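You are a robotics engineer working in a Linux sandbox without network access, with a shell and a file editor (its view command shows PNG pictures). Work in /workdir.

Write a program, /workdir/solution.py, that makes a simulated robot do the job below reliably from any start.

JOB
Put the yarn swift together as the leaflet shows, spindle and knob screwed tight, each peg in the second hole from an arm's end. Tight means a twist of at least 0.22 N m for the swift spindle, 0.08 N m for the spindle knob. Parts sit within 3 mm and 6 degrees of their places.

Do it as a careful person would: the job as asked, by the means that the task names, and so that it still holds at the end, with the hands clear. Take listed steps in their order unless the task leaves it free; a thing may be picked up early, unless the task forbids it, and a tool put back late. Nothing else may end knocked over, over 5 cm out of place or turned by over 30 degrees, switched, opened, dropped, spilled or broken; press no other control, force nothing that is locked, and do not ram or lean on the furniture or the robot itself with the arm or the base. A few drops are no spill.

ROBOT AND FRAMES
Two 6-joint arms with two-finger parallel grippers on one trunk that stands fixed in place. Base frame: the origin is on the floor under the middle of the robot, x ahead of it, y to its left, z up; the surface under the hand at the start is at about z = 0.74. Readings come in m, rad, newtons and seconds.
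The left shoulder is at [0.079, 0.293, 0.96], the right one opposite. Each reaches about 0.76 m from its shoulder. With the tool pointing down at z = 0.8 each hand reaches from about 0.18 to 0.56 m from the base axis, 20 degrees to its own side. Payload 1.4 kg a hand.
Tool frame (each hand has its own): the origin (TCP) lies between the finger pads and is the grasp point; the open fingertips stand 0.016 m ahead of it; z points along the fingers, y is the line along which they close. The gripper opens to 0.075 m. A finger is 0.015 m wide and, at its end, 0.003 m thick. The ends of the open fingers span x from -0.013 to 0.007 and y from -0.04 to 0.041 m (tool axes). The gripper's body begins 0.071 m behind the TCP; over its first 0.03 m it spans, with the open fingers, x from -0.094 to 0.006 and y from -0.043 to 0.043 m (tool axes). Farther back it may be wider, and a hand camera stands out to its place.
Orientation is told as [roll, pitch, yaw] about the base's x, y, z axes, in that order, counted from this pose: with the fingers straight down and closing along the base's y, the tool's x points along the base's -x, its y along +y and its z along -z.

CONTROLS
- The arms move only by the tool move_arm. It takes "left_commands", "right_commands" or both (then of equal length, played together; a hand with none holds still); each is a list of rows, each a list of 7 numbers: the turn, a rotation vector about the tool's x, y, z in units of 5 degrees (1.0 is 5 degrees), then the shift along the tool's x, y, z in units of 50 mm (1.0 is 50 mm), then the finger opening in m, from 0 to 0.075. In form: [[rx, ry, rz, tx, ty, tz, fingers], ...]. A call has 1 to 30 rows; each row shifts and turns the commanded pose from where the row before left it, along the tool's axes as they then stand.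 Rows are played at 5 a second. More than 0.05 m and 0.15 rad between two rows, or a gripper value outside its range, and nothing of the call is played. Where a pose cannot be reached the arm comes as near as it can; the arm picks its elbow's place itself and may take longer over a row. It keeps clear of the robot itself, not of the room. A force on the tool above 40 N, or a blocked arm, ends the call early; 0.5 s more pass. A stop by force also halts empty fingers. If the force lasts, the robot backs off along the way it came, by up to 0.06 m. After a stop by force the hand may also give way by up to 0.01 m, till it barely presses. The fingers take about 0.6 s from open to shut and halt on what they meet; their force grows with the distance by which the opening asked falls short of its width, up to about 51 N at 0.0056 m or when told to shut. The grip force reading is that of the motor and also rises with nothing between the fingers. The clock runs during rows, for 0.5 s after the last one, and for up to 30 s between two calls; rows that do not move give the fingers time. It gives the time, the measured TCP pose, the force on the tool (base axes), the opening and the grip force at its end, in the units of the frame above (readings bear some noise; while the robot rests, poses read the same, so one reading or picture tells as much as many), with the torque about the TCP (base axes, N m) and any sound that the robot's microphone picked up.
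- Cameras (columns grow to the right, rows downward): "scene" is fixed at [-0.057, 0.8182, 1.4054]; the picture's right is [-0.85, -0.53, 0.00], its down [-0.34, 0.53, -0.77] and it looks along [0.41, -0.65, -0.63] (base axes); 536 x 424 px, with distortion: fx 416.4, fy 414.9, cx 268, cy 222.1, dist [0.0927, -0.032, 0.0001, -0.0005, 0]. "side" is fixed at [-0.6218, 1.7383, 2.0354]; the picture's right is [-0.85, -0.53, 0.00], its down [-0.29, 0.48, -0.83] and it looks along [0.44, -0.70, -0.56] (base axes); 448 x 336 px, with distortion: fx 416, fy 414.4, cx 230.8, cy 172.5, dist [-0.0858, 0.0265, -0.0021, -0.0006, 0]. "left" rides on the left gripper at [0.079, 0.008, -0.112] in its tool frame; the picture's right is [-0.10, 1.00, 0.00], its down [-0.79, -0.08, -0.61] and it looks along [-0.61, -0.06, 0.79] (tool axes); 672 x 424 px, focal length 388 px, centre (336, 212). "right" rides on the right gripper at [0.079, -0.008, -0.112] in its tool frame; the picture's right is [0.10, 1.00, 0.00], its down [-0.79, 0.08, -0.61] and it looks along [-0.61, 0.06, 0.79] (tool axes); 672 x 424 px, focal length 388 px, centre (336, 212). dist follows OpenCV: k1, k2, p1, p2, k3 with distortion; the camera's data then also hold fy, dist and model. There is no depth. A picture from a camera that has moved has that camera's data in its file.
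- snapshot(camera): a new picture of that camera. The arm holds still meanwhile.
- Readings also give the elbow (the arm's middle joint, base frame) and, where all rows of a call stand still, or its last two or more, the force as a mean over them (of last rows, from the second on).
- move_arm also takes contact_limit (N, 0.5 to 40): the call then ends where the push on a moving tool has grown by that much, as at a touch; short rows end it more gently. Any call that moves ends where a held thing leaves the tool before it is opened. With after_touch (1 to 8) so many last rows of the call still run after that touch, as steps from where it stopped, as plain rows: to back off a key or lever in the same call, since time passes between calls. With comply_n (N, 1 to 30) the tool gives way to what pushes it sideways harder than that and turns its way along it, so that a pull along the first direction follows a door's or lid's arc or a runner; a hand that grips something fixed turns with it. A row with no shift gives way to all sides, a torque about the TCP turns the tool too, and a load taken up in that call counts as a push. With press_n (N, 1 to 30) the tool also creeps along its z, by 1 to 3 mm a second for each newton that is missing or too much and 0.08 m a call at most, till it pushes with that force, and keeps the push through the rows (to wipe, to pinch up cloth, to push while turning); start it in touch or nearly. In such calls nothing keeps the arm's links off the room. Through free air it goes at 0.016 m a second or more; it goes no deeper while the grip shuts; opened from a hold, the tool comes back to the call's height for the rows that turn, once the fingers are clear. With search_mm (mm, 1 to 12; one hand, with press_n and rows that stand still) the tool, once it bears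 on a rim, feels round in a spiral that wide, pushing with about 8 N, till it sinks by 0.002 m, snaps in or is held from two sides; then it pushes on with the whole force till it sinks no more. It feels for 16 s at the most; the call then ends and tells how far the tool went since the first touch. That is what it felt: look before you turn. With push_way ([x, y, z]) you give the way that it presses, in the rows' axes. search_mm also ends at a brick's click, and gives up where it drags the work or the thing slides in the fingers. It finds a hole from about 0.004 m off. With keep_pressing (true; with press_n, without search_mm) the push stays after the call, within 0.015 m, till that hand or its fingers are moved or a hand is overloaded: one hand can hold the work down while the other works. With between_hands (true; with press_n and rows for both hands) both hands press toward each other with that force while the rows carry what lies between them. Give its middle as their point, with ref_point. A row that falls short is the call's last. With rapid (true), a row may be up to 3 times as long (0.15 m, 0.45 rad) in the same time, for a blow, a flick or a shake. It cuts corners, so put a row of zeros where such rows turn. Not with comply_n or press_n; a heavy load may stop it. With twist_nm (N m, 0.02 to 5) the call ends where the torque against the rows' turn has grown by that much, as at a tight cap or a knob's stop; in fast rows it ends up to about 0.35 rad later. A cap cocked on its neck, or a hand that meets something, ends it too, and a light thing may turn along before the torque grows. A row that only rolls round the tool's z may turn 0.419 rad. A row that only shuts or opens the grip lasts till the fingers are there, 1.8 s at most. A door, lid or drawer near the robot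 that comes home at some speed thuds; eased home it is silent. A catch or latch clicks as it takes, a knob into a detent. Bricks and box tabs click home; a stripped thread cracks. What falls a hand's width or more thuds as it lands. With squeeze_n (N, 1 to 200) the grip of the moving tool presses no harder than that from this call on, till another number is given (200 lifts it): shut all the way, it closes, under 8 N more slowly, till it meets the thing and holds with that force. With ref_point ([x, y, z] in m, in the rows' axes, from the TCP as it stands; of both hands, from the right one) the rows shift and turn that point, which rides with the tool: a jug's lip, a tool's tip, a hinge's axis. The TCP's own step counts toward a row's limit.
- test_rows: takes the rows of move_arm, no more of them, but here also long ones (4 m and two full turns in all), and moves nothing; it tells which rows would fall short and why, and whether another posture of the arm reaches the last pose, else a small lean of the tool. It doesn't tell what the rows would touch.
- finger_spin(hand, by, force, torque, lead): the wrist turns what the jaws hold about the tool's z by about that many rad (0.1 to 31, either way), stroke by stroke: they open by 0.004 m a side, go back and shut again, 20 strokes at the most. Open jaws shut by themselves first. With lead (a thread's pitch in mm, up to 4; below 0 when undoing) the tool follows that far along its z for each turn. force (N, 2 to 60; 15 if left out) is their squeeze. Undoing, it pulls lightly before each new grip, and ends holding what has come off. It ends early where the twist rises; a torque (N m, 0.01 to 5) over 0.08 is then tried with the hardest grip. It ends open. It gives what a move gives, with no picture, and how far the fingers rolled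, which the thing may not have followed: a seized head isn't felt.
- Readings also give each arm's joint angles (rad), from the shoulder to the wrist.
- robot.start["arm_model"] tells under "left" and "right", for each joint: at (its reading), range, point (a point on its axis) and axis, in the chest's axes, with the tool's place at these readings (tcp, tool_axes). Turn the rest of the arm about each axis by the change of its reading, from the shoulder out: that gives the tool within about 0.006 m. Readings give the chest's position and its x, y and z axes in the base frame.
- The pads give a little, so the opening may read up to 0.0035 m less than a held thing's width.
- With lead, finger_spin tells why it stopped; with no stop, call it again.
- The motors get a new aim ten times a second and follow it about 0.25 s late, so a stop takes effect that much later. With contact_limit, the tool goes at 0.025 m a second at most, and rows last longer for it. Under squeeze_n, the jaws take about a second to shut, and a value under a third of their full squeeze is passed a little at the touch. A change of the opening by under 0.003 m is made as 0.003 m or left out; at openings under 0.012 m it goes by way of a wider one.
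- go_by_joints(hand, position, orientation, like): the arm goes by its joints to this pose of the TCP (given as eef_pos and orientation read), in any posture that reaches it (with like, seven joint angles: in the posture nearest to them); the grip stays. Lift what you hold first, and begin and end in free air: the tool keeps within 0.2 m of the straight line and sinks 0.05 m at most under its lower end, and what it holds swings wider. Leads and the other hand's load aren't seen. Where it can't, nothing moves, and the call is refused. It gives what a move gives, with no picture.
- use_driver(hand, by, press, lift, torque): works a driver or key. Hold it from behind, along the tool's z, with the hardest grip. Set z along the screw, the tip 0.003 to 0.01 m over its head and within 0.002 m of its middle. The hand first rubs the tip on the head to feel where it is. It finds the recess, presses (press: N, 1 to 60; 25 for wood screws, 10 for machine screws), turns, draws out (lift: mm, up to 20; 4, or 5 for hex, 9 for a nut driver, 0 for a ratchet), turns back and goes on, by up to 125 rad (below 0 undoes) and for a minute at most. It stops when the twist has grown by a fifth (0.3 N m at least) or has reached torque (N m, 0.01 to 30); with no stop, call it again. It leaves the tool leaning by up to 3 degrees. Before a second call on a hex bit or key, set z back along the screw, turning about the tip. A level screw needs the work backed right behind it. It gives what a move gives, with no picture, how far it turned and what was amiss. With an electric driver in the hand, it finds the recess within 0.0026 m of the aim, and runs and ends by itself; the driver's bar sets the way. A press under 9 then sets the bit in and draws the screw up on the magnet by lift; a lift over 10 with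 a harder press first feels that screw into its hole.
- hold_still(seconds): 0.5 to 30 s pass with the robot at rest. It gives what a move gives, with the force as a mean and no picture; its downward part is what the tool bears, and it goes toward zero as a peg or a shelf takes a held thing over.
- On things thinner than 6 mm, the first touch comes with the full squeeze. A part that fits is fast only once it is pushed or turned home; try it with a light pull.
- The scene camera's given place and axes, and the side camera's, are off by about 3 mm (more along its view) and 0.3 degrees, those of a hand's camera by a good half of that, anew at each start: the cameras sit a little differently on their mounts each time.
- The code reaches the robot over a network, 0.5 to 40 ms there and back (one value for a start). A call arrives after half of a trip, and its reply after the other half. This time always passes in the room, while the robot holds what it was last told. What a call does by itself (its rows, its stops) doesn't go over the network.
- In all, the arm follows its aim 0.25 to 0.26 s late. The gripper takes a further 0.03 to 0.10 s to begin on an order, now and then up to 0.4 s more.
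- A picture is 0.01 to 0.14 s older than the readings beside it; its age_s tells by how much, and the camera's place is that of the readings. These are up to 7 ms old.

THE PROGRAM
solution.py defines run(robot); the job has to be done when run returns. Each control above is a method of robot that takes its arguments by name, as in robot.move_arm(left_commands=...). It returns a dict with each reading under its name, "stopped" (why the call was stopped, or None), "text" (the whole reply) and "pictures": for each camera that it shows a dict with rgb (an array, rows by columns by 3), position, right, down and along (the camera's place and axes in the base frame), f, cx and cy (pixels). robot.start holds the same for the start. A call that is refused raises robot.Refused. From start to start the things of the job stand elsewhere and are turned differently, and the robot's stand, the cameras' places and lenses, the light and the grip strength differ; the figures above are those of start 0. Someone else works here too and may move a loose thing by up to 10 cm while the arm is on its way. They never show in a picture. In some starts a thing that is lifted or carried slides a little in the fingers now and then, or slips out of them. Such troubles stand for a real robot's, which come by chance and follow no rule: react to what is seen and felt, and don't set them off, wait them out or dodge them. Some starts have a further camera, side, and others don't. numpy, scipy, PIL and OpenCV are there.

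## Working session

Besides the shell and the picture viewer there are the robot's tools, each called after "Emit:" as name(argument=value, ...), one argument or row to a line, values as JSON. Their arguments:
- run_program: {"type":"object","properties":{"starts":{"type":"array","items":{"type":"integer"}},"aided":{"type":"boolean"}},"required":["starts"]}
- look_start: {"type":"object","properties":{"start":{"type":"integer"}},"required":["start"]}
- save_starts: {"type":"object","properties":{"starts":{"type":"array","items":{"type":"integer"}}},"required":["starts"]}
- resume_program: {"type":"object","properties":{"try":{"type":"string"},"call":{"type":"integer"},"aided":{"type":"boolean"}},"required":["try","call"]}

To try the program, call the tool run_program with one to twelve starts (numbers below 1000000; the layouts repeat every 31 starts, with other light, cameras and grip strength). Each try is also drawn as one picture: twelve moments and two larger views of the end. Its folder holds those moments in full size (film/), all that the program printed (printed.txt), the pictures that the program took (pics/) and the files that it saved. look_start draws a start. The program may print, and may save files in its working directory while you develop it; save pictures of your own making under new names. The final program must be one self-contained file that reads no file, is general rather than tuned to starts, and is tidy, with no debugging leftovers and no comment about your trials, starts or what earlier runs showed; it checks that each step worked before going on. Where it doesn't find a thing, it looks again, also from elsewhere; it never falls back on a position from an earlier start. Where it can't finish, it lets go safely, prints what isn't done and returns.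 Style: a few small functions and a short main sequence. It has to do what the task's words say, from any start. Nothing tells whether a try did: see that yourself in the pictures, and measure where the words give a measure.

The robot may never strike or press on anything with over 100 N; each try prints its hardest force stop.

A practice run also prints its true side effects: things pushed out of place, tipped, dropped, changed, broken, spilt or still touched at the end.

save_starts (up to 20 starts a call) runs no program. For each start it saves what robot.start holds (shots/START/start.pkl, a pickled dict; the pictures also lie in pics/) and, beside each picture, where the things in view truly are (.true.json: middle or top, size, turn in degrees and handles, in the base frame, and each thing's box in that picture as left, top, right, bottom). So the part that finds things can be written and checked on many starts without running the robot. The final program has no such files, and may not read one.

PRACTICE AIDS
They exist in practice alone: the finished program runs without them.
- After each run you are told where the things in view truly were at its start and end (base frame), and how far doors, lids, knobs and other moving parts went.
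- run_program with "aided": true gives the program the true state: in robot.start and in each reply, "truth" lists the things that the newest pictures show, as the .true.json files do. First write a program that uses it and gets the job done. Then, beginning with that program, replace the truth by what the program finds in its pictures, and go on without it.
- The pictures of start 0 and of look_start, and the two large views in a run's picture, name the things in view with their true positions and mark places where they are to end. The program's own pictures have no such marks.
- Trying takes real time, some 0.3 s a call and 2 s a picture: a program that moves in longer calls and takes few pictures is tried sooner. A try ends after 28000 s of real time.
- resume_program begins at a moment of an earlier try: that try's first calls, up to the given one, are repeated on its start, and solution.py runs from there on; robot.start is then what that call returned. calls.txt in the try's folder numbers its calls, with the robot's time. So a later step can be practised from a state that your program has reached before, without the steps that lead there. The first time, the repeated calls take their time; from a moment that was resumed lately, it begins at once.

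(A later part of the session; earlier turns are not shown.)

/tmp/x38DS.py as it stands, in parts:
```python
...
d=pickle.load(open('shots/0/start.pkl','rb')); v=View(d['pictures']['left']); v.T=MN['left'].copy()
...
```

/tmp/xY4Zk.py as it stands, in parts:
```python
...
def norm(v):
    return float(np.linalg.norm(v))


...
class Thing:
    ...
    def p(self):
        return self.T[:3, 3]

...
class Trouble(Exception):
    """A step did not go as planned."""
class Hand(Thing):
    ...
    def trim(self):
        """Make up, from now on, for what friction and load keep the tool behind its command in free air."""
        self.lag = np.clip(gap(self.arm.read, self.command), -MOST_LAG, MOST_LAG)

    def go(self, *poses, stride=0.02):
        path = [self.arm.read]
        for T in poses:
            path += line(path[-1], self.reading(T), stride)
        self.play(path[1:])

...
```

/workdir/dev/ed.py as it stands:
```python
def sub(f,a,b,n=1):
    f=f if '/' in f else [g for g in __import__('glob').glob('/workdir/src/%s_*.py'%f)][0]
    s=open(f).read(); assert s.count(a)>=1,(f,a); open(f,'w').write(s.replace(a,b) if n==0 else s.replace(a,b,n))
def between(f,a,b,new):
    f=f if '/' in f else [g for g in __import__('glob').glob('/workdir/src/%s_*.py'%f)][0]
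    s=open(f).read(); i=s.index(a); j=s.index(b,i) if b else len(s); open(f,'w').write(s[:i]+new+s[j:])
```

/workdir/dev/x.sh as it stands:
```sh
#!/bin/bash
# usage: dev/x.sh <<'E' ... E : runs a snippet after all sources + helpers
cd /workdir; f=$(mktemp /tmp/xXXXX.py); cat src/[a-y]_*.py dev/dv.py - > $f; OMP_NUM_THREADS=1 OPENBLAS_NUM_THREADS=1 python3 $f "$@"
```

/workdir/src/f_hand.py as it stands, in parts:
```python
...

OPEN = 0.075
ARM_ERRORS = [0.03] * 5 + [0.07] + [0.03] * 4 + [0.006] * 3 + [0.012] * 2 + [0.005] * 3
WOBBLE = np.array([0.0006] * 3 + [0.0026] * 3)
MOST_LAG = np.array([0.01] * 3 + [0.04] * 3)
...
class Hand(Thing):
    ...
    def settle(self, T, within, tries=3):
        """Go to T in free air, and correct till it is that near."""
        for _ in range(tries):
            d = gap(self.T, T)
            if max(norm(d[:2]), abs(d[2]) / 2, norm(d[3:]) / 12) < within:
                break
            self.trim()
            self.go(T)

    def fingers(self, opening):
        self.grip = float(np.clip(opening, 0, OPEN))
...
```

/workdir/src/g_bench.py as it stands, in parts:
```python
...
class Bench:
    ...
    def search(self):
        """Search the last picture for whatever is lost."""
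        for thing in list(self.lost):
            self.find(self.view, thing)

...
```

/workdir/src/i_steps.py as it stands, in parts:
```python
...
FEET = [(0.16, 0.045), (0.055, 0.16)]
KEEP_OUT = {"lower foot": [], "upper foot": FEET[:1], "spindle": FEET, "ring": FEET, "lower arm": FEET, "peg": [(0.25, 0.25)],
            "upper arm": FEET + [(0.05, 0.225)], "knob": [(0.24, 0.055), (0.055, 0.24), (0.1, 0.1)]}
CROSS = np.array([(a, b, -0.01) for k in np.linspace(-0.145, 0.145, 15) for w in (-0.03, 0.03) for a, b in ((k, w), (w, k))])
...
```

```bash
cd /workdir && grep -n '#17[0-9] \|#18[0-4] \|PLAN\|TROUBLE' runs/034_start315/log.txt | cut -c1-260 | head -50; cat src/h_plan.py
```

```text
44:PLAN lower foot 0.6 left [0.   0.3  0.   0.04 0.  ]
62:PLAN upper foot 1.6 left [0.   0.3  0.05 0.04 0.  ]
87:PLAN spindle 2.7 left [5.76 0.15 0.   0.03 0.  ]
280:   #170 253.9s l 1r  [0.4069, 0.2512, 0.7834] F [2.8, -1.2, 0.2] M [0.12, 0.37, 0.14] g 0.0336 60 
281:   #171 254.7s l 1r  [0.4062, 0.2522, 0.7832] F [-0.4, -0.3, 0.3] M [-0.01, 0.03, 0.04] g 0.0536 0 
282:   #172 256.0s l 4r  [0.405, 0.2536, 0.8256] F [0.1, 0.2, -0.7] M [0.0, 0.01, 0.01] g 0.0536 0 
286:PLAN ring 13.6 left [5.5  0.6  0.   0.03 0.  ]
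287:PLAN relay ring 12.4 ('left', array([5.5 , 0.6 , 0.  , 0.03, 0.  ]), array([0.36, 0.52]))
288:   #174 264.8s l 26r  [0.3017, 0.1919, 0.8116] F [-0.1, 0.0, 1.3] M [0.06, 0.04, 0.07] g 0.0497 0 
290:   #176 266.4s l 2r  [0.3044, 0.1819, 0.7867] F [-1.2, 0.9, 0.5] M [0.05, 0.02, -0.02] g 0.0497 0 
291:   #177 267.1s l 1r  [0.3083, 0.1801, 0.7885] F [0.5, 0.4, -0.3] M [0.01, -0.01, -0.02] g 0.0497 0 
292:   #178 268.1s l 2r  [0.3109, 0.1788, 0.776] F [-7.4, 3.2, 14.3] M [0.15, -0.32, 0.14] g 0.0492 0 
294:   #180 270.0s l 1r  [0.3109, 0.1789, 0.7763] F [-3.9, 1.7, 8.3] M [0.13, -0.19, 0.08] g 0.0495 0 stops so far: 1, the hardest at 49 N | stopped in row 1 (left hand): the force on the tool passed its limit at 49 N (the readings are from after the stop); th
295:   #181 270.8s l go_by_joints {'position': [0.3109, 0.1789, 0.7763], 'orientation': [0.054, -0.649, -0.843], 'like': [0.372, 0.152, 0.0, 2.766, -0.391, 1.342, -0.38]} [0.311, 0.1787, 0.7766] F [-1.5, 0.4, 4.7] M [0.04, -0.11, 0.04] g 0.0495 0 stops so far:
296:TROUBLE mount the left arm was stopped: stopped in row 1 (left hand): the force on the tool passed its limit at 49 N (the readings are from after the stop); the commanded pose is now the measured one
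298:   #182 271.5s l 1r  [0.3075, 0.1767, 0.7771] F [-1.4, -0.4, 3.7] M [0.07, -0.06, 0.01] g 0.0635 0 stops so far: 1, the hardest at 49 N
299:   #183 272.9s l 4r  [0.3065, 0.1776, 0.8154] F [0.5, -0.3, -1.8] M [-0.05, -0.03, 0.0] g 0.0635 0 stops so far: 1, the hardest at 49 N
300:PLAN ring 8.8 left [5.5  0.45 0.   0.03 0.  ]
301:PLAN relay ring 8.9 ('left', array([5.5 , 0.45, 0.  , 0.03, 0.  ]), array([0.42, 0.49]))
302:   #184 277.1s l 4r  [0.3012, 0.1876, 0.8085] F [-0.9, 0.5, 0.6] M [0.03, -0.02, 0.01] g 0.0495 0 stops so far: 1, the hardest at 49 N
346:PLAN lower arm 1.5 left [0.   0.   0.03 0.03 0.  ]
386:PLAN upper arm 1.7 left [3.14 0.45 0.04 0.03 0.  ]
428:PLAN knob 1.0 left [4.97 0.   0.   0.03 0.  ]
593:PLAN peg 0.9 left [5.5  0.3  0.   0.02 0.  ]
625:PLAN peg 1.2 left [5.5  0.3  0.   0.02 0.  ]
654:PLAN peg 1.5 left [5.76 0.6  0.   0.01 0.  ]
683:PLAN peg 1.6 left [5.5  0.6  0.   0.01 0.  ]


# ---------------------------------------------------------------- room to move, and ways to hold things

CELL, CORNER = 0.002, np.array([-0.1, -0.8])
MARGINS = (-0.004, 0.002, 0.005, 0.01, 0.02)
LAST_RESORT = 20.0
CROWDING = np.array([np.inf, LAST_RESORT, 2.0, 0.6, 0.15, 0.0])
JOINT_MARGINS = np.array([0.1, 0.1, 0.25, 0.06, 0.1, 0.12])


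class Relief:
    """The height of the things on the table, cell by cell, grown by each of the margins."""

    def __init__(self, things):
        top = np.zeros((550, 850), np.float32)
        pieces = [apply(thing.T, corners) for thing in things for _, corners in thing.shape.hulls]
        for corners in sorted(pieces, key=lambda corners: corners[:, 2].max()):
            cv2.fillConvexPoly(top, cv2.convexHull(self.cells(corners)[:, ::-1].copy()), corners[:, 2].max())
        discs = [cv2.getStructuringElement(cv2.MORPH_ELLIPSE, (2 * round(max(m, 0) / CELL) + 1,) * 2) for m in MARGINS]
        self.tops = np.dstack([np.maximum(cv2.dilate(top, disc) + m, TABLE - 0.001 + min(m, 0))
                               for m, disc in zip(MARGINS, discs)])

    @staticmethod
    def cells(points):
        return np.clip(np.round((points[..., :2] - CORNER) / CELL), 0, [549, 849]).astype(np.int32)

    def crowding(self, poses, points):
        """For each pose, the cost of how near these points come to anything."""
        points = spread_out(poses, points)
        cells = self.cells(points)
        return CROWDING[(points[..., 2:] > self.tops[cells[..., 0], cells[..., 1]]).all(1).sum(1)]


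STAND_RELIEF = Relief([Thing("stand", STAND)])


def strain(hand, poses):
    """For each pose of the tool, the cost of how near the joints are to their ends."""
    q = hand.joints(poses)
    spare = np.minimum(q - LIMITS[:, 0], LIMITS[:, 1] - q) / JOINT_MARGINS
    least = spare.min(-1)
    return (1.5 / np.maximum(spare, 1) ** 2).sum(-1) + np.where(least > 1, 0, np.where(least > 0.4, LAST_RESORT, np.inf))


def hand_skin(opening):
    return gripper(round(opening * 500) * 2).skin


def cost(hand, poses, relief, opening):
    """For each pose of the tool, how awkward it is; infinite if it is out of reach or in something's way."""
    total = strain(hand, poses)
    reached = np.isfinite(total)
    total[reached] += relief.crowding(poses[reached], hand_skin(opening))
    return total


class Grip(NamedTuple):
    """How a kind of part is held."""
    width: float
    depth: float  # how far ahead of the TCP the fingers pinch it
    floor: float  # the fingertips stay above this z of the part
    pitch: float  # the lean of the hand that shows its fit best
    steep: float  # beyond this lean the camera shows its fit poorly
    aim: float = 0.0  # mm by which its hole lies farther ahead than the camera makes it seem
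    offsets: tuple = (0.0,)  # places along a bar
    necks: tuple = ()  # other places along its axis, with their widths


class Way(NamedTuple):
    """One way to hold a part: the hand faces by the yaw, leans forward by the pitch and sideways by the lean."""
    yaw: float
    pitch: float
    offset: float
    width: float
    lean: float = 0.0

    @property
    def opening(self):
        return self.width + (0.013 if self.lean else 0.02)


FOOT_GRIP = Grip(0.044, 0.004, -0.007, 0.25, 0.7, offsets=(0, 0.037, 0.05, -0.05, 0.075, -0.075))
ARM_GRIP = Grip(0.032, 0.008, -0.005, 0.25, 0.7, 0.8, (0, 0.031, 0.045, -0.045, 0.07, -0.07, 0.1, -0.1))
GRIPS = {"lower foot": FOOT_GRIP, "upper foot": FOOT_GRIP, "lower arm": ARM_GRIP, "upper arm": ARM_GRIP,
         "spindle": Grip(0.034, 0.003, -0.021, 0.15, 0.35, necks=((-0.012, 0.034), (0.027, 0.008), (-0.039, 0.008))),
         "ring": Grip(0.03, 0.011, -0.0035, 0.15, 0.55, -0.5),
         "knob": Grip(0.03, 0.006, -0.0075, 0.0, 0.7),
         "peg": Grip(0.0156, 0.002, 0.026, 0.15, 0.55, necks=((0.003, 0.012),))}
PITCHES = (-0.3, 0, 0.15, 0.3, 0.45, 0.6, 0.75, 0.9)
TURNS = np.arange(24) * np.pi / 12


def tool_at(yaw, pitch):
    return rot(Z * yaw) @ rot(-Y * pitch) @ DOWN


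def ways_to_hold(thing):
    """Every way to hold the thing as it lies or stands."""
    grip, product = GRIPS[thing.name], itertools.product

    def clear(way):
        return not thing.shape.contains(apply(inv(thing.T) @ grasp(thing, way), hand_skin(way.width + 0.006)))

    if is_bar(thing):
        return [Way(*way) for way in product((0, np.pi), PITCHES, grip.offsets, [grip.width], (0, -0.18, 0.18))]
    if lies(thing):
        ways = [Way(yaw, pitch, *neck) for yaw, pitch, neck in product((0, np.pi), np.arange(-0.9, 0.91, 0.1), grip.necks)]
        return [way._replace(lean=lean) for way in filter(clear, ways) for lean in (0, -0.2, 0.2, -0.4, 0.4)]
    ways = [Way(0, pitch, 0, grip.width) for pitch in PITCHES]
    if thing.name == "peg":
        ways += filter(clear, [Way(0, pitch, *grip.necks[0]) for pitch in PITCHES[-3:]])
    return [way._replace(yaw=yaw) for way in ways for yaw in TURNS]


def grasp(thing, way):
    """The pose of the tool for one of those ways."""
    grip, T, yaw = GRIPS[thing.name], thing.T, way.yaw
    depth = 0.009 if way.width < grip.width else grip.depth
    below = (0.016 - depth) * np.cos(way.pitch) + 0.007 * abs(np.sin(way.pitch))
    below += (0.015 if is_bar(thing) else way.opening / 2) * abs(way.lean)
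    yaw += heading(T[:3, 0]) if is_bar(thing) else heading(T[:3, 2]) if lies(thing) else 0
    along = np.cos(yaw) * X + np.sin(yaw) * Y
    if lies(thing) or way.width < grip.width:
        pinch = apply(T, Z * way.offset)
        pinch[2] = max(pinch[2], TABLE + 0.002 + below)
    else:
        pinch = apply(T, Z * (grip.floor + below)) + way.offset * unit(along - T[:3, 2] * (along @ T[:3, 2]))
    R = rot(along * way.lean) @ tool_at(yaw, way.pitch)
    return pose(pinch - R[:, 2] * depth, R)


def before(T):
    """Where the tool waits and looks before a grasp at T."""
    return raised(T @ pose(-0.025 * Z), 0.025)


def variants(thing, T):
    """The poses in which the thing looks the same as at T."""
    return np.array([T @ pose(R=rot(Z * turn)) for turn in ((0, np.pi) if is_bar(thing) else TURNS)])


def clockwise_runs(costs):
    """For each of the turns, how many that are not ruled out follow each other clockwise from it."""
    return np.array([np.argmin(np.r_[np.roll(costs[::-1] < LAST_RESORT, i + 1), False]) for i in range(len(costs))])


def blindness(thing, hold, camera):
    """The cost of a hold that puts the part's tenon at the picture's rim, or hides it behind the part."""
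    seen = inv(hold @ camera.local)
    tip = unit(apply(seen, Z * thing.shape.skin[:, 2].min()))
    return 50 * max(-tip[1] / tip[2] - 0.44, 0) + 20 * max(0.42 - np.arccos(abs(tip @ seen[:3, 2])), 0)


def delivery(hand, thing, hold, goal, rise, relief):
    """For each variant of the goal, the cost of setting the thing there from above. The hold is the tool in its frame."""
    poses = variants(thing, goal) @ hold
    above = poses + rise * np.outer([0, 0, 1, 0], [0, 0, 0, 1])
    pitch, grip = np.arctan2(-poses[:, 2, 0], -poses[:, 2, 2]), GRIPS[thing.name]
    total = strain(hand, above) / 2 + 1.5 * np.abs(pitch - grip.pitch) + 8 * np.abs(poses[:, 2, 1])
    if is_bar(thing) and rise > 0.03:
        total += 300 * max(abs(hold[0, 3]) - 0.048, 0)
    if goal[2, 3] > TABLE + 0.05 and thing.name == "peg":
        total += blindness(thing, hold, hand.camera)
    if goal[2, 3] > TABLE + 0.02:
        total += 5 * np.maximum(pitch - grip.steep, 0) + 25 * np.maximum(0.85 - hand.joints(poses)[:, 2], 0)
    reached = np.isfinite(total)
    total[reached] += cost(hand, poses[reached], relief, grip.width + 0.012)
    if thing.name == "knob" and goal[2, 3] > TABLE + 0.05:
        total += 0.5 * np.maximum(14 - clockwise_runs(total), 0)
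    return total


def dislike(thing, way):
    if is_bar(thing):
        return 15 * abs(way.offset) + (way.offset < 0) + 15 * abs(way.lean)
    return 4 * abs(way.lean) + 2 * (way.width < 0.01)


def pickups(hands, thing, relief):
    """The ways in which the hands can get hold of the thing: cost, hand and way."""
    found = []
    for opening, group in itertools.groupby(sorted(ways_to_hold(thing), key=lambda way: way.opening), lambda way: way.opening):
        ways = list(group)
        poses = np.array([grasp(thing, way) for way in ways])
        waits = np.array([before(T) for T in poses])
        for hand in hands:
            total = cost(hand, poses, relief, opening) + cost(hand, waits, relief, opening) / 3
            total += [dislike(thing, way) for way in ways]
            total += 0.15 * np.abs(hand.joints(waits) - hand.joints(hand.T)).max(1)
            for T in hand.mishaps:
                total += 3 * (np.linalg.norm((poses - T)[:, :3] * [1, 1, 1, 25], axis=(1, 2)) < 0.7)
            found += [(value, hand, way) for value, way in zip(total, ways) if np.isfinite(value)]
    return sorted(found, key=lambda option: option[0])


def overhang(thing):
    """The shift that draws the thing out from under the robot's stand."""
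    points = apply(thing.T, thing.shape.skin)
    return X * np.max(0.18 - points[np.abs(points[:, 1]) < 0.44, 0], initial=0)


def near_stand(hand, T, opening):
    """The robot keeps its hands off its stand by their readings, wherever they truly are."""
    return 0 if T[0, 3] > 0.36 else 10 * min(STAND_RELIEF.crowding(hand.reading(T)[None], hand_skin(opening))[0], 1)


def plan_move(options, thing, goal, rise, relief):
    """Of these pickups, the cheapest one that also takes the thing to the goal: cost, hand and way."""
    best, known = (np.inf, None, None), {}
    if relief.crowding(moved(thing.T, 0.04 * Z + overhang(thing))[None], thing.shape.skin) >= LAST_RESORT:
        return best
    for value, hand, way in options:
        if value >= best[0]:
            break
        key = (hand, way[1:4]) if not is_bar(thing) and not lies(thing) else (hand, way[:4])
        if key not in known:
            known[key] = delivery(hand, thing, inv(thing.T) @ grasp(thing, way._replace(lean=0)), goal, rise, relief).min()
        if value + known[key] < best[0]:
            total = value + known[key] + near_stand(hand, grasp(thing, way), way.opening)
            best = min(best, (total, hand, way), key=lambda plan: plan[0])
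    return best


def within_reach(hand, read):
    """This reading, drawn towards the arm's base or away from it till the arm can get there."""
    out = unit((read[:3, 3] - shoulder(hand.sign)) * [1, 1, 0])
    for shift in sorted(np.arange(-0.25, 0.1, 0.01), key=abs):
        if slack(inverse(hand.sign, moved(read, out * shift))) > 0.04:
            return moved(read, out * shift)
    return read


def crossing(hand, tops, bow):
    """Readings that lead from one pose to the other by the joints, which bow out by that much on the way."""
    qa, qb = inverse(hand.sign, np.array(tops))
    shares = np.linspace(0, 1, int(((np.abs(qb - qa) + 1.3 * np.abs(bow)) * [1.2, 1.2, 1, 1, 1, 1]).max() / 0.115) + 2)
    q = qa + np.outer(shares, qb - qa) + np.outer(np.sin(np.pi * shares), bow)
    return [forward(hand.sign, joints)[0] for joints in q] if slack(q).min() > 0.02 else []


def route(hand, goal, relief):
    """Readings that lead to the goal, or as near as the arm gets: up, across as low as is safe, and down."""
    points = hand.shape.skin
    if hand.held:
        points = np.vstack([points, apply(hand.held.local, hand.held.shape.skin)])
    ends = (hand.arm.read, within_reach(hand, hand.reading(goal)))
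    errors = (inv(hand.arm.read) @ hand.T, inv(hand.reading(goal)) @ goal)
    lowest = [apply(T, points)[:, 2].min() for T in (hand.T, goal)]
    best, bows = (np.inf, None), np.outer((0, -0.3, 0.3), (0, 1, -1.2, 0.2, 0, 0))
    for _ in range(12):
        for height, bow in itertools.product((0.765, 0.79, 0.82, 0.85, 0.88, 0.91, 0.94), bows):
            tops = [within_reach(hand, raised(T, max(height - low, 0))) for T, low in zip(ends, lowest)]
            if across := crossing(hand, tops, bow):
                path = line(ends[0], tops[0], 0.03)[:-1] + across + line(tops[1], ends[1], 0.025)
                dense = np.array([between(A, B, k) @ between(*errors, i / len(across))
                                  for i, (A, B) in enumerate(zip(across, across[1:])) for k in (0.33, 0.67, 1)])
                on_way = np.minimum(*[np.linalg.norm(dense[:, :3, 3] - T[:3, 3], axis=1) for T in (hand.T, goal)]) > 0.03
                crowding = relief.crowding(dense, points)
                if crowding.max() < LAST_RESORT:
                    best = min(best, (8 * (crowding * on_way).max() + 0.05 * len(path), path), key=lambda option: option[0])
        if best[1]:
            return best[1]
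        bows = bows * [0, 1, 1, 1, 0, 0] * 0.8 + RANDOM.normal(0, [0.2, 0.1, 0.1, 0.1, 0, 0.6], bows.shape)
    raise Trouble(f"the {hand.name} hand finds no clear way")
```

```bash
cd /workdir && cat > /tmp/fs.py <<'E'
import re,glob,numpy as np
rows=[]
for f in sorted(glob.glob('runs/03[0-4]_start*/log.txt')):
    L=open(f).read().split('\n')
    for i,l in enumerate(L):
        m=re.search(r'#(\d+) ([\d.]+)s (\w) (\d+)r  \[(.*?)\] F \[(.*?)\] M \[(.*?)\] g ([\d.]+) (\d+)',l)
        if m:
            F=np.array(eval(m[6])); g=float(m[8]); gf=int(m[9]); p=np.array(eval(m[5]))
            if gf<5 and g>0.02: rows.append((np.linalg.norm(F),f[5:-8],m[1],m[4],p.round(3).tolist(),F.tolist()))
a=np.array([r[0] for r in rows]); print(len(a),np.percentile(a,[50,90,99,99.7]))
for r in sorted(rows,reverse=True)[:25]: print('%.1f'%r[0],*r[1:])
E
python3 /tmp/fs.py; ls runs/034_start315 | head -40 | tr '\n' ' '; ls runs/034_start315/film | tr '\n' ' '
```

```text
1815 [1.26885775 2.6668327  4.70072638 6.0218011 ]
16.4 034_start315 178 2 [0.311, 0.179, 0.776] [-7.4, 3.2, 14.3]
9.3 034_start315 180 1 [0.311, 0.179, 0.776] [-3.9, 1.7, 8.3]
8.5 034_start315 189 1 [0.307, 0.18, 0.76] [-1.4, 1.1, 8.3]
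7.7 034_start324 288 1 [0.218, -0.118, 0.761] [-0.4, -1.1, 7.6]
7.2 034_start324 287 1 [0.219, -0.119, 0.761] [0.7, -0.8, 7.1]
6.2 034_start322 546 2 [0.509, -0.161, 0.852] [-4.2, 4.5, 0.2]
5.8 034_start324 716 1 [0.334, -0.272, 0.886] [-2.1, 5.4, -0.8]
5.6 034_start326 274 2 [0.559, -0.013, 0.768] [4.3, -3.4, -0.9]
5.5 034_start312 539 2 [0.433, -0.165, 0.853] [-3.8, 3.9, -0.3]
5.4 034_start324 713 30 [0.409, -0.172, 0.975] [-3.4, 3.7, -2.0]
5.2 034_start321 529 4 [0.531, 0.112, 0.907] [-3.0, -4.0, -1.5]
5.1 034_start317 73 5 [0.329, -0.269, 0.82] [-2.1, 4.6, 0.8]
4.9 034_start326 54 2 [0.613, 0.334, 0.79] [-4.9, -0.3, -0.4]
4.9 034_start313 449 2 [0.49, -0.212, 0.832] [-2.8, 4.0, -0.4]
4.9 034_start324 721 1 [0.333, -0.272, 0.85] [2.0, -4.4, 0.6]
4.8 034_start315 187 2 [0.31, 0.178, 0.769] [-3.2, 1.0, 3.5]
4.8 034_start321 475 30 [0.456, -0.142, 0.907] [-3.4, 3.1, -1.2]
4.7 034_start317 76 3 [0.334, -0.286, 0.78] [-2.1, 4.2, 0.6]
4.7 034_start313 259 2 [0.567, -0.046, 0.781] [-3.7, 2.8, 0.8]
4.7 034_start219 186 2 [0.643, -0.188, 0.777] [-4.6, -0.7, 0.0]
4.6 034_start315 400 2 [0.445, -0.059, 0.882] [-2.7, 3.7, -0.7]
4.6 031_start56 6 11 [0.56, -0.252, 0.913] [4.1, 0.2, 2.1]
4.6 034_start321 476 2 [0.454, -0.143, 0.865] [2.1, -4.1, 0.0]
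4.6 034_start319 465 2 [0.512, -0.078, 0.869] [3.6, -2.8, -0.1]
4.5 034_start317 461 4 [0.43, 0.006, 0.948] [-3.0, -3.3, -0.6]
calls.txt cp_step1.pkl cp_step10.pkl cp_step11.pkl cp_step12.pkl cp_step13.pkl cp_step14.pkl cp_step2.pkl cp_step3.pkl cp_step4.pkl cp_step5.pkl cp_step6.pkl cp_step7.pkl cp_step8.pkl cp_step9.pkl cp_survey.pkl cp_trouble_181.pkl film film.png log.txt looks.pkl pics printed.txt solution.py 00_0s.png 01_30s.png 02_69s.png 03_96s.png 04_124s.png 05_157s.png 06_214s.png 07_265s.png 08_333s.png 09_413s.png 10_541s.png 11_653s.png 
```

```bash
cd /workdir && sed -n 283,312p runs/034_start315/log.txt | cut -c1-220; grep -n 'site' runs/034_start315/log.txt; cat dev/multi.sh
```

```text
 look 42 left Lfoot(1,-0,0|0.7) Ufoot spindle Larm Uarm
>> spindle tight off [0.1 0.1 0.3] tilt [-0.4  0.3]  true [0.41, 0.25, 0.789] y-139 est-true [-2.1  0.3  1. ]
== checkpoint step4 call 173 t 256
PLAN ring 13.6 left [5.5  0.6  0.   0.03 0.  ]
PLAN relay ring 12.4 ('left', array([5.5 , 0.6 , 0.  , 0.03, 0.  ]), array([0.36, 0.52]))
   #174 264.8s l 26r  [0.3017, 0.1919, 0.8116] F [-0.1, 0.0, 1.3] M [0.06, 0.04, 0.07] g 0.0497 0 
 look 43 left Lfoot(-1,1,-0|0.6) Uarm Ufoot spindle ring block knob peg peg.
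   #176 266.4s l 2r  [0.3044, 0.1819, 0.7867] F [-1.2, 0.9, 0.5] M [0.05, 0.02, -0.02] g 0.0497 0 
   #177 267.1s l 1r  [0.3083, 0.1801, 0.7885] F [0.5, 0.4, -0.3] M [0.01, -0.01, -0.02] g 0.0497 0 
   #178 268.1s l 2r  [0.3109, 0.1788, 0.776] F [-7.4, 3.2, 14.3] M [0.15, -0.32, 0.14] g 0.0492 0 
 look 44 left Lfoot Uarm Ufoot spindle ring block knob peg peg.
   #180 270.0s l 1r  [0.3109, 0.1789, 0.7763] F [-3.9, 1.7, 8.3] M [0.13, -0.19, 0.08] g 0.0495 0 stops so far: 1, the hardest at 49 N | stopped in row 1 (left hand): the force on the tool passed its limit at 49 N (the r
   #181 270.8s l go_by_joints {'position': [0.3109, 0.1789, 0.7763], 'orientation': [0.054, -0.649, -0.843], 'like': [0.372, 0.152, 0.0, 2.766, -0.391, 1.342, -0.38]} [0.311, 0.1787, 0.7766] F [-1.5, 0.4, 4.7] M [0.04, -
TROUBLE mount the left arm was stopped: stopped in row 1 (left hand): the force on the tool passed its limit at 49 N (the readings are from after the stop); the commanded pose is now the measured one
== checkpoint trouble_181 call 181 t 271
   #182 271.5s l 1r  [0.3075, 0.1767, 0.7771] F [-1.4, -0.4, 3.7] M [0.07, -0.06, 0.01] g 0.0635 0 stops so far: 1, the hardest at 49 N
   #183 272.9s l 4r  [0.3065, 0.1776, 0.8154] F [0.5, -0.3, -1.8] M [-0.05, -0.03, 0.0] g 0.0635 0 stops so far: 1, the hardest at 49 N
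PLAN ring 8.8 left [5.5  0.45 0.   0.03 0.  ]
PLAN relay ring 8.9 ('left', array([5.5 , 0.45, 0.  , 0.03, 0.  ]), array([0.42, 0.49]))
   #184 277.1s l 4r  [0.3012, 0.1876, 0.8085] F [-0.9, 0.5, 0.6] M [0.03, -0.02, 0.01] g 0.0495 0 stops so far: 1, the hardest at 49 N
 look 45 left Lfoot Uarm Ufoot spindle ring block knob peg peg.
   #186 278.6s l 2r  [0.3065, 0.1806, 0.7881] F [0.0, 0.7, 1.6] M [0.04, 0.07, 0.0] g 0.0495 0 stops so far: 1, the hardest at 49 N
   #187 279.5s l 2r  [0.3102, 0.1784, 0.7688] F [-3.2, 1.0, 3.5] M [0.02, -0.07, -0.01] g 0.0495 0 stops so far: 1, the hardest at 49 N
 look 46 left Uarm Lfoot Ufoot ring spindle block knob peg.
   #189 281.2s l 1r  [0.3074, 0.1797, 0.7602] F [-1.4, 1.1, 8.3] M [-0.1, 0.23, -0.08] g 0.0495 0 stops so far: 1, the hardest at 49 N
   #190 281.9s l 1r  [0.3075, 0.1795, 0.7603] F [-1.5, 1.5, 1.2] M [0.02, -0.06, 0.0] g 0.0495 0 stops so far: 1, the hardest at 49 N
   #191 282.7s l 1r  [0.3089, 0.179, 0.7601] F [-1.8, 1.4, 3.3] M [-0.06, 0.04, 0.0] g 0.0281 60 stops so far: 1, the hardest at 49 N
   #192 284.0s l 4r  [0.3084, 0.179, 0.7905] F [0.2, 0.5, -1.1] M [0.0, 0.0, -0.03] g 0.0278 60 stops so far: 1, the hardest at 49 N
 look 47 left Lfoot Uarm Ufoot spindle ring block knob
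>> fit ring left 0.46 [0.25 0.38 2.06 0.5  2.01 1.13]
43:>> site 1.8 1469 [0.42 0.24] 60
#!/bin/bash
# usage: dev/multi.sh RUN "start:look start:look ..." scale cols [crop l t r b] : overlays -> m.png ; RAW=1
cd /workdir; dev/x.sh "$@" <<'F'
ims=[]
for k in sys.argv[2].split():
    s,ii=k.split(':'); ii=[int(i) for i in ii.split(',')]
    for i,l in zip(ii,get_looks('%s_start%s'%(sys.argv[1],s),ii)): ims.append(overlay(l,float(sys.argv[3]),'%s:%d'%(s,i),sys.argv[5:9],os.environ.get('RAW')))
mont(ims,'m.png',int(sys.argv[4]))
F
```

```bash
cd /workdir && dev/multi.sh 034 "315:42,43,44,46" 0.8 2
```

```text
(no output)
```

View /workdir/m.png

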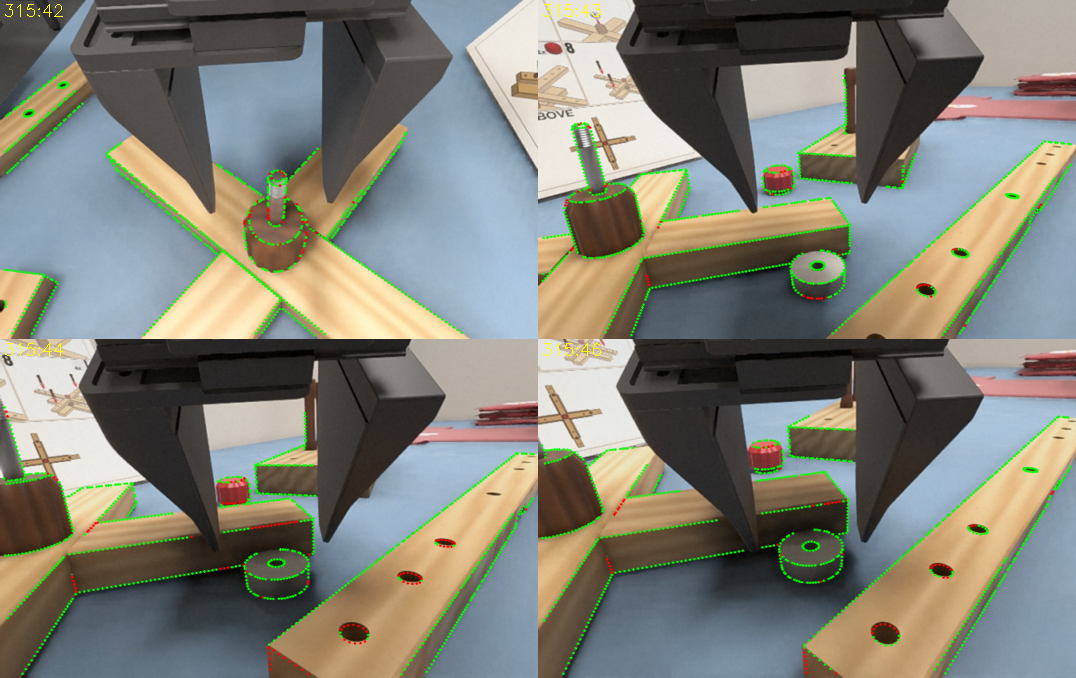

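```bash
cd /workdir && PYTHONPATH=dev python3 - <<'E'
from ed import *
sub('f','''                break
            self.trim()
            self.go(T)
''','''                break
            if norm(self.force) > BUMP:
                raise Trouble(f"the {self.name} hand has met something")
            self.trim()
            self.go(T)
''')
sub('f','''OPEN = 0.075
''','''OPEN = 0.075
BUMP = 11.0  # N, more than the joints' friction shows in free air
''')
sub('i','''KEEP_OUT = {"lower foot": [], "upper foot": FEET[:1], "spindle": FEET, "ring": FEET, "lower arm": FEET, "peg": [(0.25, 0.25)],
            "upper arm": FEET + [(0.05, 0.225)], "knob": [(0.24, 0.055), (0.055, 0.24), (0.1, 0.1)]}''',
'''KEEP_OUT = {"lower foot": [], "upper foot": FEET[:1], "spindle": FEET, "ring": [(0.175, 0.06), (0.065, 0.175)], "lower arm": FEET,
            "upper arm": FEET + [(0.05, 0.225)], "knob": [(0.24, 0.055), (0.055, 0.24), (0.1, 0.1)], "peg": [(0.25, 0.25)]}''')
E
grep -n 'PLAN peg\|>> fit peg\|peck peg\|then\|home\|TROUB\|top' runs/034_start324/log.txt | awk '/PLAN peg/{p=1} p' | cut -c1-130 | head -135
```

```text
724:PLAN peg 0.5 right [1.05 0.15 0.   0.02 0.  ]
735:>> fit peg right 0.15 [0.9  0.37 1.67 0.98 1.67 0.69]
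741:>> peck peg [0. 0.] [-1.6 -1.7 -9.5] [ 0.5 -0.3  0.4]
743:>>   then [-1.7 -1.9 -0.4]
746:>>   top [-4.1 -3.3  6.8]
748:>> peck peg [0. 0.] [-0.5 -1.2 -8.9] [ 0.3 -0.4 -0.1]
750:>>   then [-1.5 -1.2  1. ]
753:>>   top [-3.4 -2.4  7.9]
755:>> peck peg [0. 0.] [  0.5   0.1 -11.1] [ 0.2 -0.1  0.3]
757:>>   then [-1.1  0.9 -5. ]
760:>> home [-1.8  1.1 -5.3] -14.0 -5.3
763:>> home [ 3.7  0.5 -3.9] -14.0 -3.9
766:>> home [ 8.1 -0.2 -3.3] -14.0 -3.3
769:>>   top [-6.7  2.6  2.5]
771:>> peck peg [0. 0.] [ -4.4   1.3 -11.2] [-0.1 -0.8 -0. ]
773:>>   then [-4.   1.9 -1.4]
776:>>   top [-1.9 -0.9  7.8]
778:>> peck peg [0. 0.] [ 2.9 -1.  -6. ] [ 0.5  0.7 -0. ]
780:>>   then [1.6 0.5 5.3]
783:>>   top [ 3.5 -1.3  6. ]
785:>> peck peg [0. 0.] [ -0.1  -0.3 -11.7] [-0. -0.  0.]
787:>>   then [-1.   1.5 -8.1]
790:>> home [ 0.2  1.5 -7.8] -14.0 -7.8
793:>> home [ 9.  -0.2 -7. ] -14.0 -7.0
796:>>   top [12.8 -0.8 -3.8]
798:>> peck peg [0. 0.] [  0.8  -1.3 -10.5] [ 0.3  0.  -0.1]
800:>>   then [ 2.3 -3.9 -5.5]
803:>>   top [-0.6 -3.4 11.8]
805:>> peck peg [0. 0.] [ 0.1  1.  -8.1] [-0.2 -0.1  0.2]
807:>>   then [-0.3  0.9  1.7]
810:>>   top [ 1.3 -4.   8.9]
812:>> peck peg [-0.2  0. ] [-0.4 -1.4 -9.7] [0.2 0.3 0.1]
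814:>>   then [-2.8  1.5 -1.5]
817:>>   top [-5.1 -1.1  9.1]
819:>> peck peg [-0.2  0. ] [ 0.   0.9 -8.4] [-0.2  0.1 -0.1]
821:>>   then [ 0.7 -0.   0.7]
824:>>   top [-0.2 -1.8  9.8]
826:>> peck peg [-0.5  0. ] [ 0.6 -0.3 -8.3] [-0.2  0.1  0.2]
828:>>   then [-0.1 -0.1  0.6]
831:>>   top [-0.9 -1.9  9.3]
833:>> peck peg [-0.8  0.2] [-1.7 -1.3 -8.9] [ 0.2 -0.  -0. ]
835:>>   then [-2.1 -1.7  0.5]
838:>>   top [-3.6 -4.   7.7]
840:>> peck peg [-0.8  0.2] [-0.7 -0.2 -9.1] [ 0.1  0.1 -0.1]
842:>>   then [-0.8  0.3  0.4]
845:>>   top [-1.1 -2.4  9.3]
847:>> peck peg [-1.   0.2] [-0.7 -0.3 -8.9] [ 0.4 -0.  -0.1]
849:>>   then [-2.5  1.5 -0.6]
852:>>   top [-5.1 -1.4  7.5]
853:TROUBLE set_peg the peg does not go in
857:>> fit peg right 0.22 [ 0.99  0.37  1.67  1.06  1.37 -1.48]
863:>> peck peg [0. 0.] [ -0.2   0.  -12.5] [-0.3  0.1 -0.2]
865:>>   then [-1.4  1.2 -2.6]
868:>> home [-1.3  0.7 -2.8] -14.0 -2.8
871:>> home [  0.6 -21.9  -2.3] -14.0 -2.3
874:>>   top [ -0.8 -19.5   4.4]
876:>> peck peg [0. 0.] [  1.1   0.8 -11.4] [-0.2  0.3 -0.2]
878:>>   then [ 4.  -0.2 -1. ]
881:>>   top [4.4 1.4 6.6]
883:>> peck peg [0. 0.] [  3.6  -0.7 -10.8] [ 0.2  0.5 -0.3]
885:>>   then [ 1.8 -0.1 -0.8]
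888:>>   top [1.5 0.7 5.9]
890:>> peck peg [-0.2  0. ] [ -1.   -0.3 -10.1] [0.4 0.2 0.4]
892:>>   then [ 0.   0.9 -0.2]
895:>>   top [0.2 1.9 6.3]
897:>> peck peg [-0.2 -0.2] [ -0.2   0.8 -10.2] [-0.   0.1  0.1]
899:>>   then [-0.1  1.2 -0.4]
902:>>   top [-0.8  3.1  6.5]
904:>> peck peg [-0.2 -0.2] [ -1.3  -0.6 -10.7] [0.1 0.1 0. ]
906:>>   then [-0.4 -0.5 -0.2]
909:>>   top [-1.3  1.3  7. ]
911:>> peck peg [ 0.2 -0.2] [ 1.  -1.1 -9.9] [-0.   0.1 -0.2]
913:>>   then [-0.6 -0.4 -0.2]
916:>>   top [-0.9  1.3  7. ]
918:>> peck peg [ 0.5 -0.2] [  0.4   0.9 -10.7] [-0.3 -0.  -0. ]
920:>>   then [ 0.1  0.8 -0.3]
923:>>   top [-0.2  1.6  4.3]
925:>> peck peg [ 0.5 -0.5] [  0.2  -0.9 -10.5] [ 0.  -0.   0.1]
927:>>   then [ 0.3  0.1 -0.2]
930:>>   top [0.3 1.1 6.5]
932:>> peck peg [ 0.8 -1. ] [  0.3   0.  -10.4] [-0.  -0.1  0.2]
934:>>   then [ 0.6  0.7 -0.2]
937:>>   top [0.5 1.6 5.3]
939:>> peck peg [ 0.8 -1. ] [  0.4  -1.9 -10.8] [ 0.1  0.  -0.1]
941:>>   then [ 0.9 -1.1 -0. ]
944:>>   top [0.8 0.5 5.4]
946:>> peck peg [-1.8  0.2] [ -2.2   4.3 -13.7] [-0.7 -0.1 -0.2]
948:>>   then [ -3.9   5.  -13.2]
951:>>   top [-3.5  6.9  3.5]
953:>> peck peg [-1.8  0.2] [ -2.6   0.4 -14.1] [-0.4  0.   0.1]
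955:>>   then [ -5.2   0.4 -12.4]
958:>>   top [-5.1  1.7  0.6]
960:>> peck peg [-1.8  0.2] [ -3.1   2.  -14.3] [-0.1 -0.  -0.2]
962:>>   then [ -4.8   2.2 -13.7]
965:>>   top [-4.5  1.4  1. ]
966:TROUBLE set_peg the peg does not go in
970:>> fit peg right 0.29 [ 0.96  0.28  1.8   0.78  1.53 -0.23]
976:>> peck peg [0. 0.] [-3.2  0.8 -8.6] [-0.  -0.2  0.1]
978:>>   then [-2.8  2.  -1.8]
981:>> home [-3.5  2.4 -0.9] -14.0 -0.9
984:>>   top [-19.5   1.   13. ]
986:>> peck peg [0. 0.] [-3.2 -0.7 -9. ] [ 0.2 -0.6  0.3]
988:>>   then [-4.   0.1 -0.1]
991:>>   top [-3.5 -0.8 15.7]
993:>> peck peg [0. 0.] [-0.9  0.4 -9.5] [ 0.2 -0.3  0. ]
995:>>   then [-0.5  1.2 -1.2]
998:>>   top [ 1.1  0.  10.4]
1000:>> peck peg [0. 0.] [ 1.3  0.5 -9.9] [-0. -0. -0.]
1002:>>   then [1.8 1.9 1.1]
1005:>>   top [ 5.5  0.9 12.9]
1007:>> peck peg [0. 0.] [ 0.3  2.  -9.2] [-0.3 -0.3 -0.2]
1009:>>   then [-0.3  0.9 -3.2]
1012:>> home [ -0.2   0.5 -12.9] -14.0 -12.9
1019:PLAN peg 0.7 right [0.52 0.3  0.   0.02 0.  ]
1029:>> fit peg right 0.31 [ 0.54  0.65  1.26  0.95  1.48 -0.4 ]
1035:>> peck peg [0. 0.] [ 1.  -1.8 -9.1] [ 0.1 -0.  -0. ]
1037:>>   then [ 0.  -2.7  0.5]
1040:>>   top [ 0.7 -2.5 12.3]
1042:>> peck peg [0. 0.] [ -0.9  -0.2 -10.1] [-0.1 -0.2 -0.5]
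1044:>>   then [-2.4 -0.3  0.5]
1047:>>   top [-1.3  0.1  8.3]
1049:>> peck peg [0. 0.] [ 0.3  0.6 -9.8] [-0.   0.1 -0.2]
1051:>>   then [-1.4  0.   0.3]
1054:>>   top [0.7 1.1 8.6]
1056:>> peck peg [0.2 0. ] [ 0.9 -0.1 -9.4] [-0.3  0.  -0.1]
1058:>>   then [-0.1  1.4  0.9]
1061:>>   top [1.7 2.1 6. ]
1063:>> peck peg [0.2 0. ] [ -1.2   0.7 -10.5] [-0.  -0.2  0.2]
1065:>>   then [-1.3  0.5  0.1]
1068:>>   top [ 0.5  0.7 10. ]
1070:>> peck peg [ 0.2 -0.2] [ 1.6 -0.3 -9.9] [-0.1  0.   0.1]
1072:>>   then [1.  0.  0.5]
1075:>>   top [1.8 0.7 5. ]
1077:>> peck peg [ 0.  -0.2] [ -0.4   1.  -10.3] [-0.2  0.  -0. ]
1079:>>   then [-1.9  1.6 -0.1]
```

```bash
cd /workdir && sed -n '930,966p' runs/034_start324/log.txt | cut -c1-200
```

```text
>>   top [0.3 1.1 6.5]
   #593 893.5s r 9r  [0.2807, -0.0019, 0.9039] F [-0.2, 0.5, 3.9] M [-0.05, -0.01, -0.03] g 0.0145 60 
>> peck peg [ 0.8 -1. ] [  0.3   0.  -10.4] [-0.  -0.1  0.2]
 look 196 right Uarm(-0,1,-0|4.2) Larm peg! Ufoot Lfoot. peg!
>>   then [ 0.6  0.7 -0.2]
   #595 895.9s r 2r  [0.2801, -0.003, 0.92] F [0.3, -0.1, -0.9] M [0.04, 0.01, 0.0] g 0.0145 60 
 look 197 right Uarm(-1,-1,0|1.3) Larm peg! Ufoot Lfoot. peg!
>>   top [0.5 1.6 5.3]
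   #597 899.1s r 9r  [0.282, -0.0006, 0.9039] F [-0.9, -0.3, 3.6] M [-0.05, 0.01, 0.0] g 0.0145 60 
>> peck peg [ 0.8 -1. ] [  0.4  -1.9 -10.8] [ 0.1  0.  -0.1]
 look 198 right Uarm(-0,0,-0|4.3) Larm peg! Ufoot Lfoot. peg!
>>   then [ 0.9 -1.1 -0. ]
   #599 901.5s r 2r  [0.2816, -0.0026, 0.9196] F [-0.4, 0.0, -0.7] M [0.01, 0.01, -0.05] g 0.0145 60 
 look 199 right Uarm(-0,-1,-0|1.4) Larm peg! Ufoot Lfoot. peg!
>>   top [0.8 0.5 5.4]
   #601 904.8s r 9r  [0.2814, -0.0069, 0.9004] F [-0.3, 1.1, 1.2] M [-0.03, 0.02, -0.01] g 0.0145 60 
>> peck peg [-1.8  0.2] [ -2.2   4.3 -13.7] [-0.7 -0.1 -0.2]
 look 200 right Uarm(-0,0,-1|1.1) Larm(0,0,0|0.7) peg! Ufoot Lfoot. peg!
>>   then [ -3.9   5.  -13.2]
   #603 907.0s r 2r  [0.2807, -0.008, 0.9187] F [-0.4, -0.1, -1.1] M [-0.01, -0.02, -0.02] g 0.0145 60 
 look 201 right Uarm(-0,-0,0|1.1) Larm peg! Ufoot Lfoot. peg!
>>   top [-3.5  6.9  3.5]
   #605 910.3s r 9r  [0.2837, -0.0026, 0.9012] F [0.1, -0.4, 0.5] M [0.0, 0.0, -0.05] g 0.0145 60 
>> peck peg [-1.8  0.2] [ -2.6   0.4 -14.1] [-0.4  0.   0.1]
 look 202 right Uarm(-1,-0,-0|1.4) Larm(0,0,-0|0.7) peg! Ufoot Lfoot. peg!
>>   then [ -5.2   0.4 -12.4]
   #607 912.6s r 2r  [0.2843, -0.0038, 0.9149] F [-0.3, -0.9, -0.4] M [0.01, 0.02, -0.01] g 0.0145 60 
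 look 203 right Uarm(0,-1,-1|1.1) Larm peg! Ufoot Lfoot. peg!
>>   top [-5.1  1.7  0.6]
   #609 916.2s r 9r  [0.2816, -0.0038, 0.9] F [0.6, 1.5, 0.4] M [-0.02, -0.02, 0.02] g 0.0145 60 
>> peck peg [-1.8  0.2] [ -3.1   2.  -14.3] [-0.1 -0.  -0.2]
 look 204 right Uarm(-1,1,0|1.1) Larm peg! Ufoot Lfoot. peg!
>>   then [ -4.8   2.2 -13.7]
   #611 918.4s r 2r  [0.2829, -0.0037, 0.9154] F [-0.1, 0.3, -0.5] M [-0.02, -0.03, 0.02] g 0.0145 60 
 look 205 right Uarm(0,-1,-0|1.1) Larm peg! Ufoot Lfoot. peg!
>>   top [-4.5  1.4  1. ]
TROUBLE set_peg the peg does not go in
```

```bash
cd /workdir && dev/multi.sh 034 "324:196,198,200,202,204,205" 0.8 2
```

```text
(no output)
```

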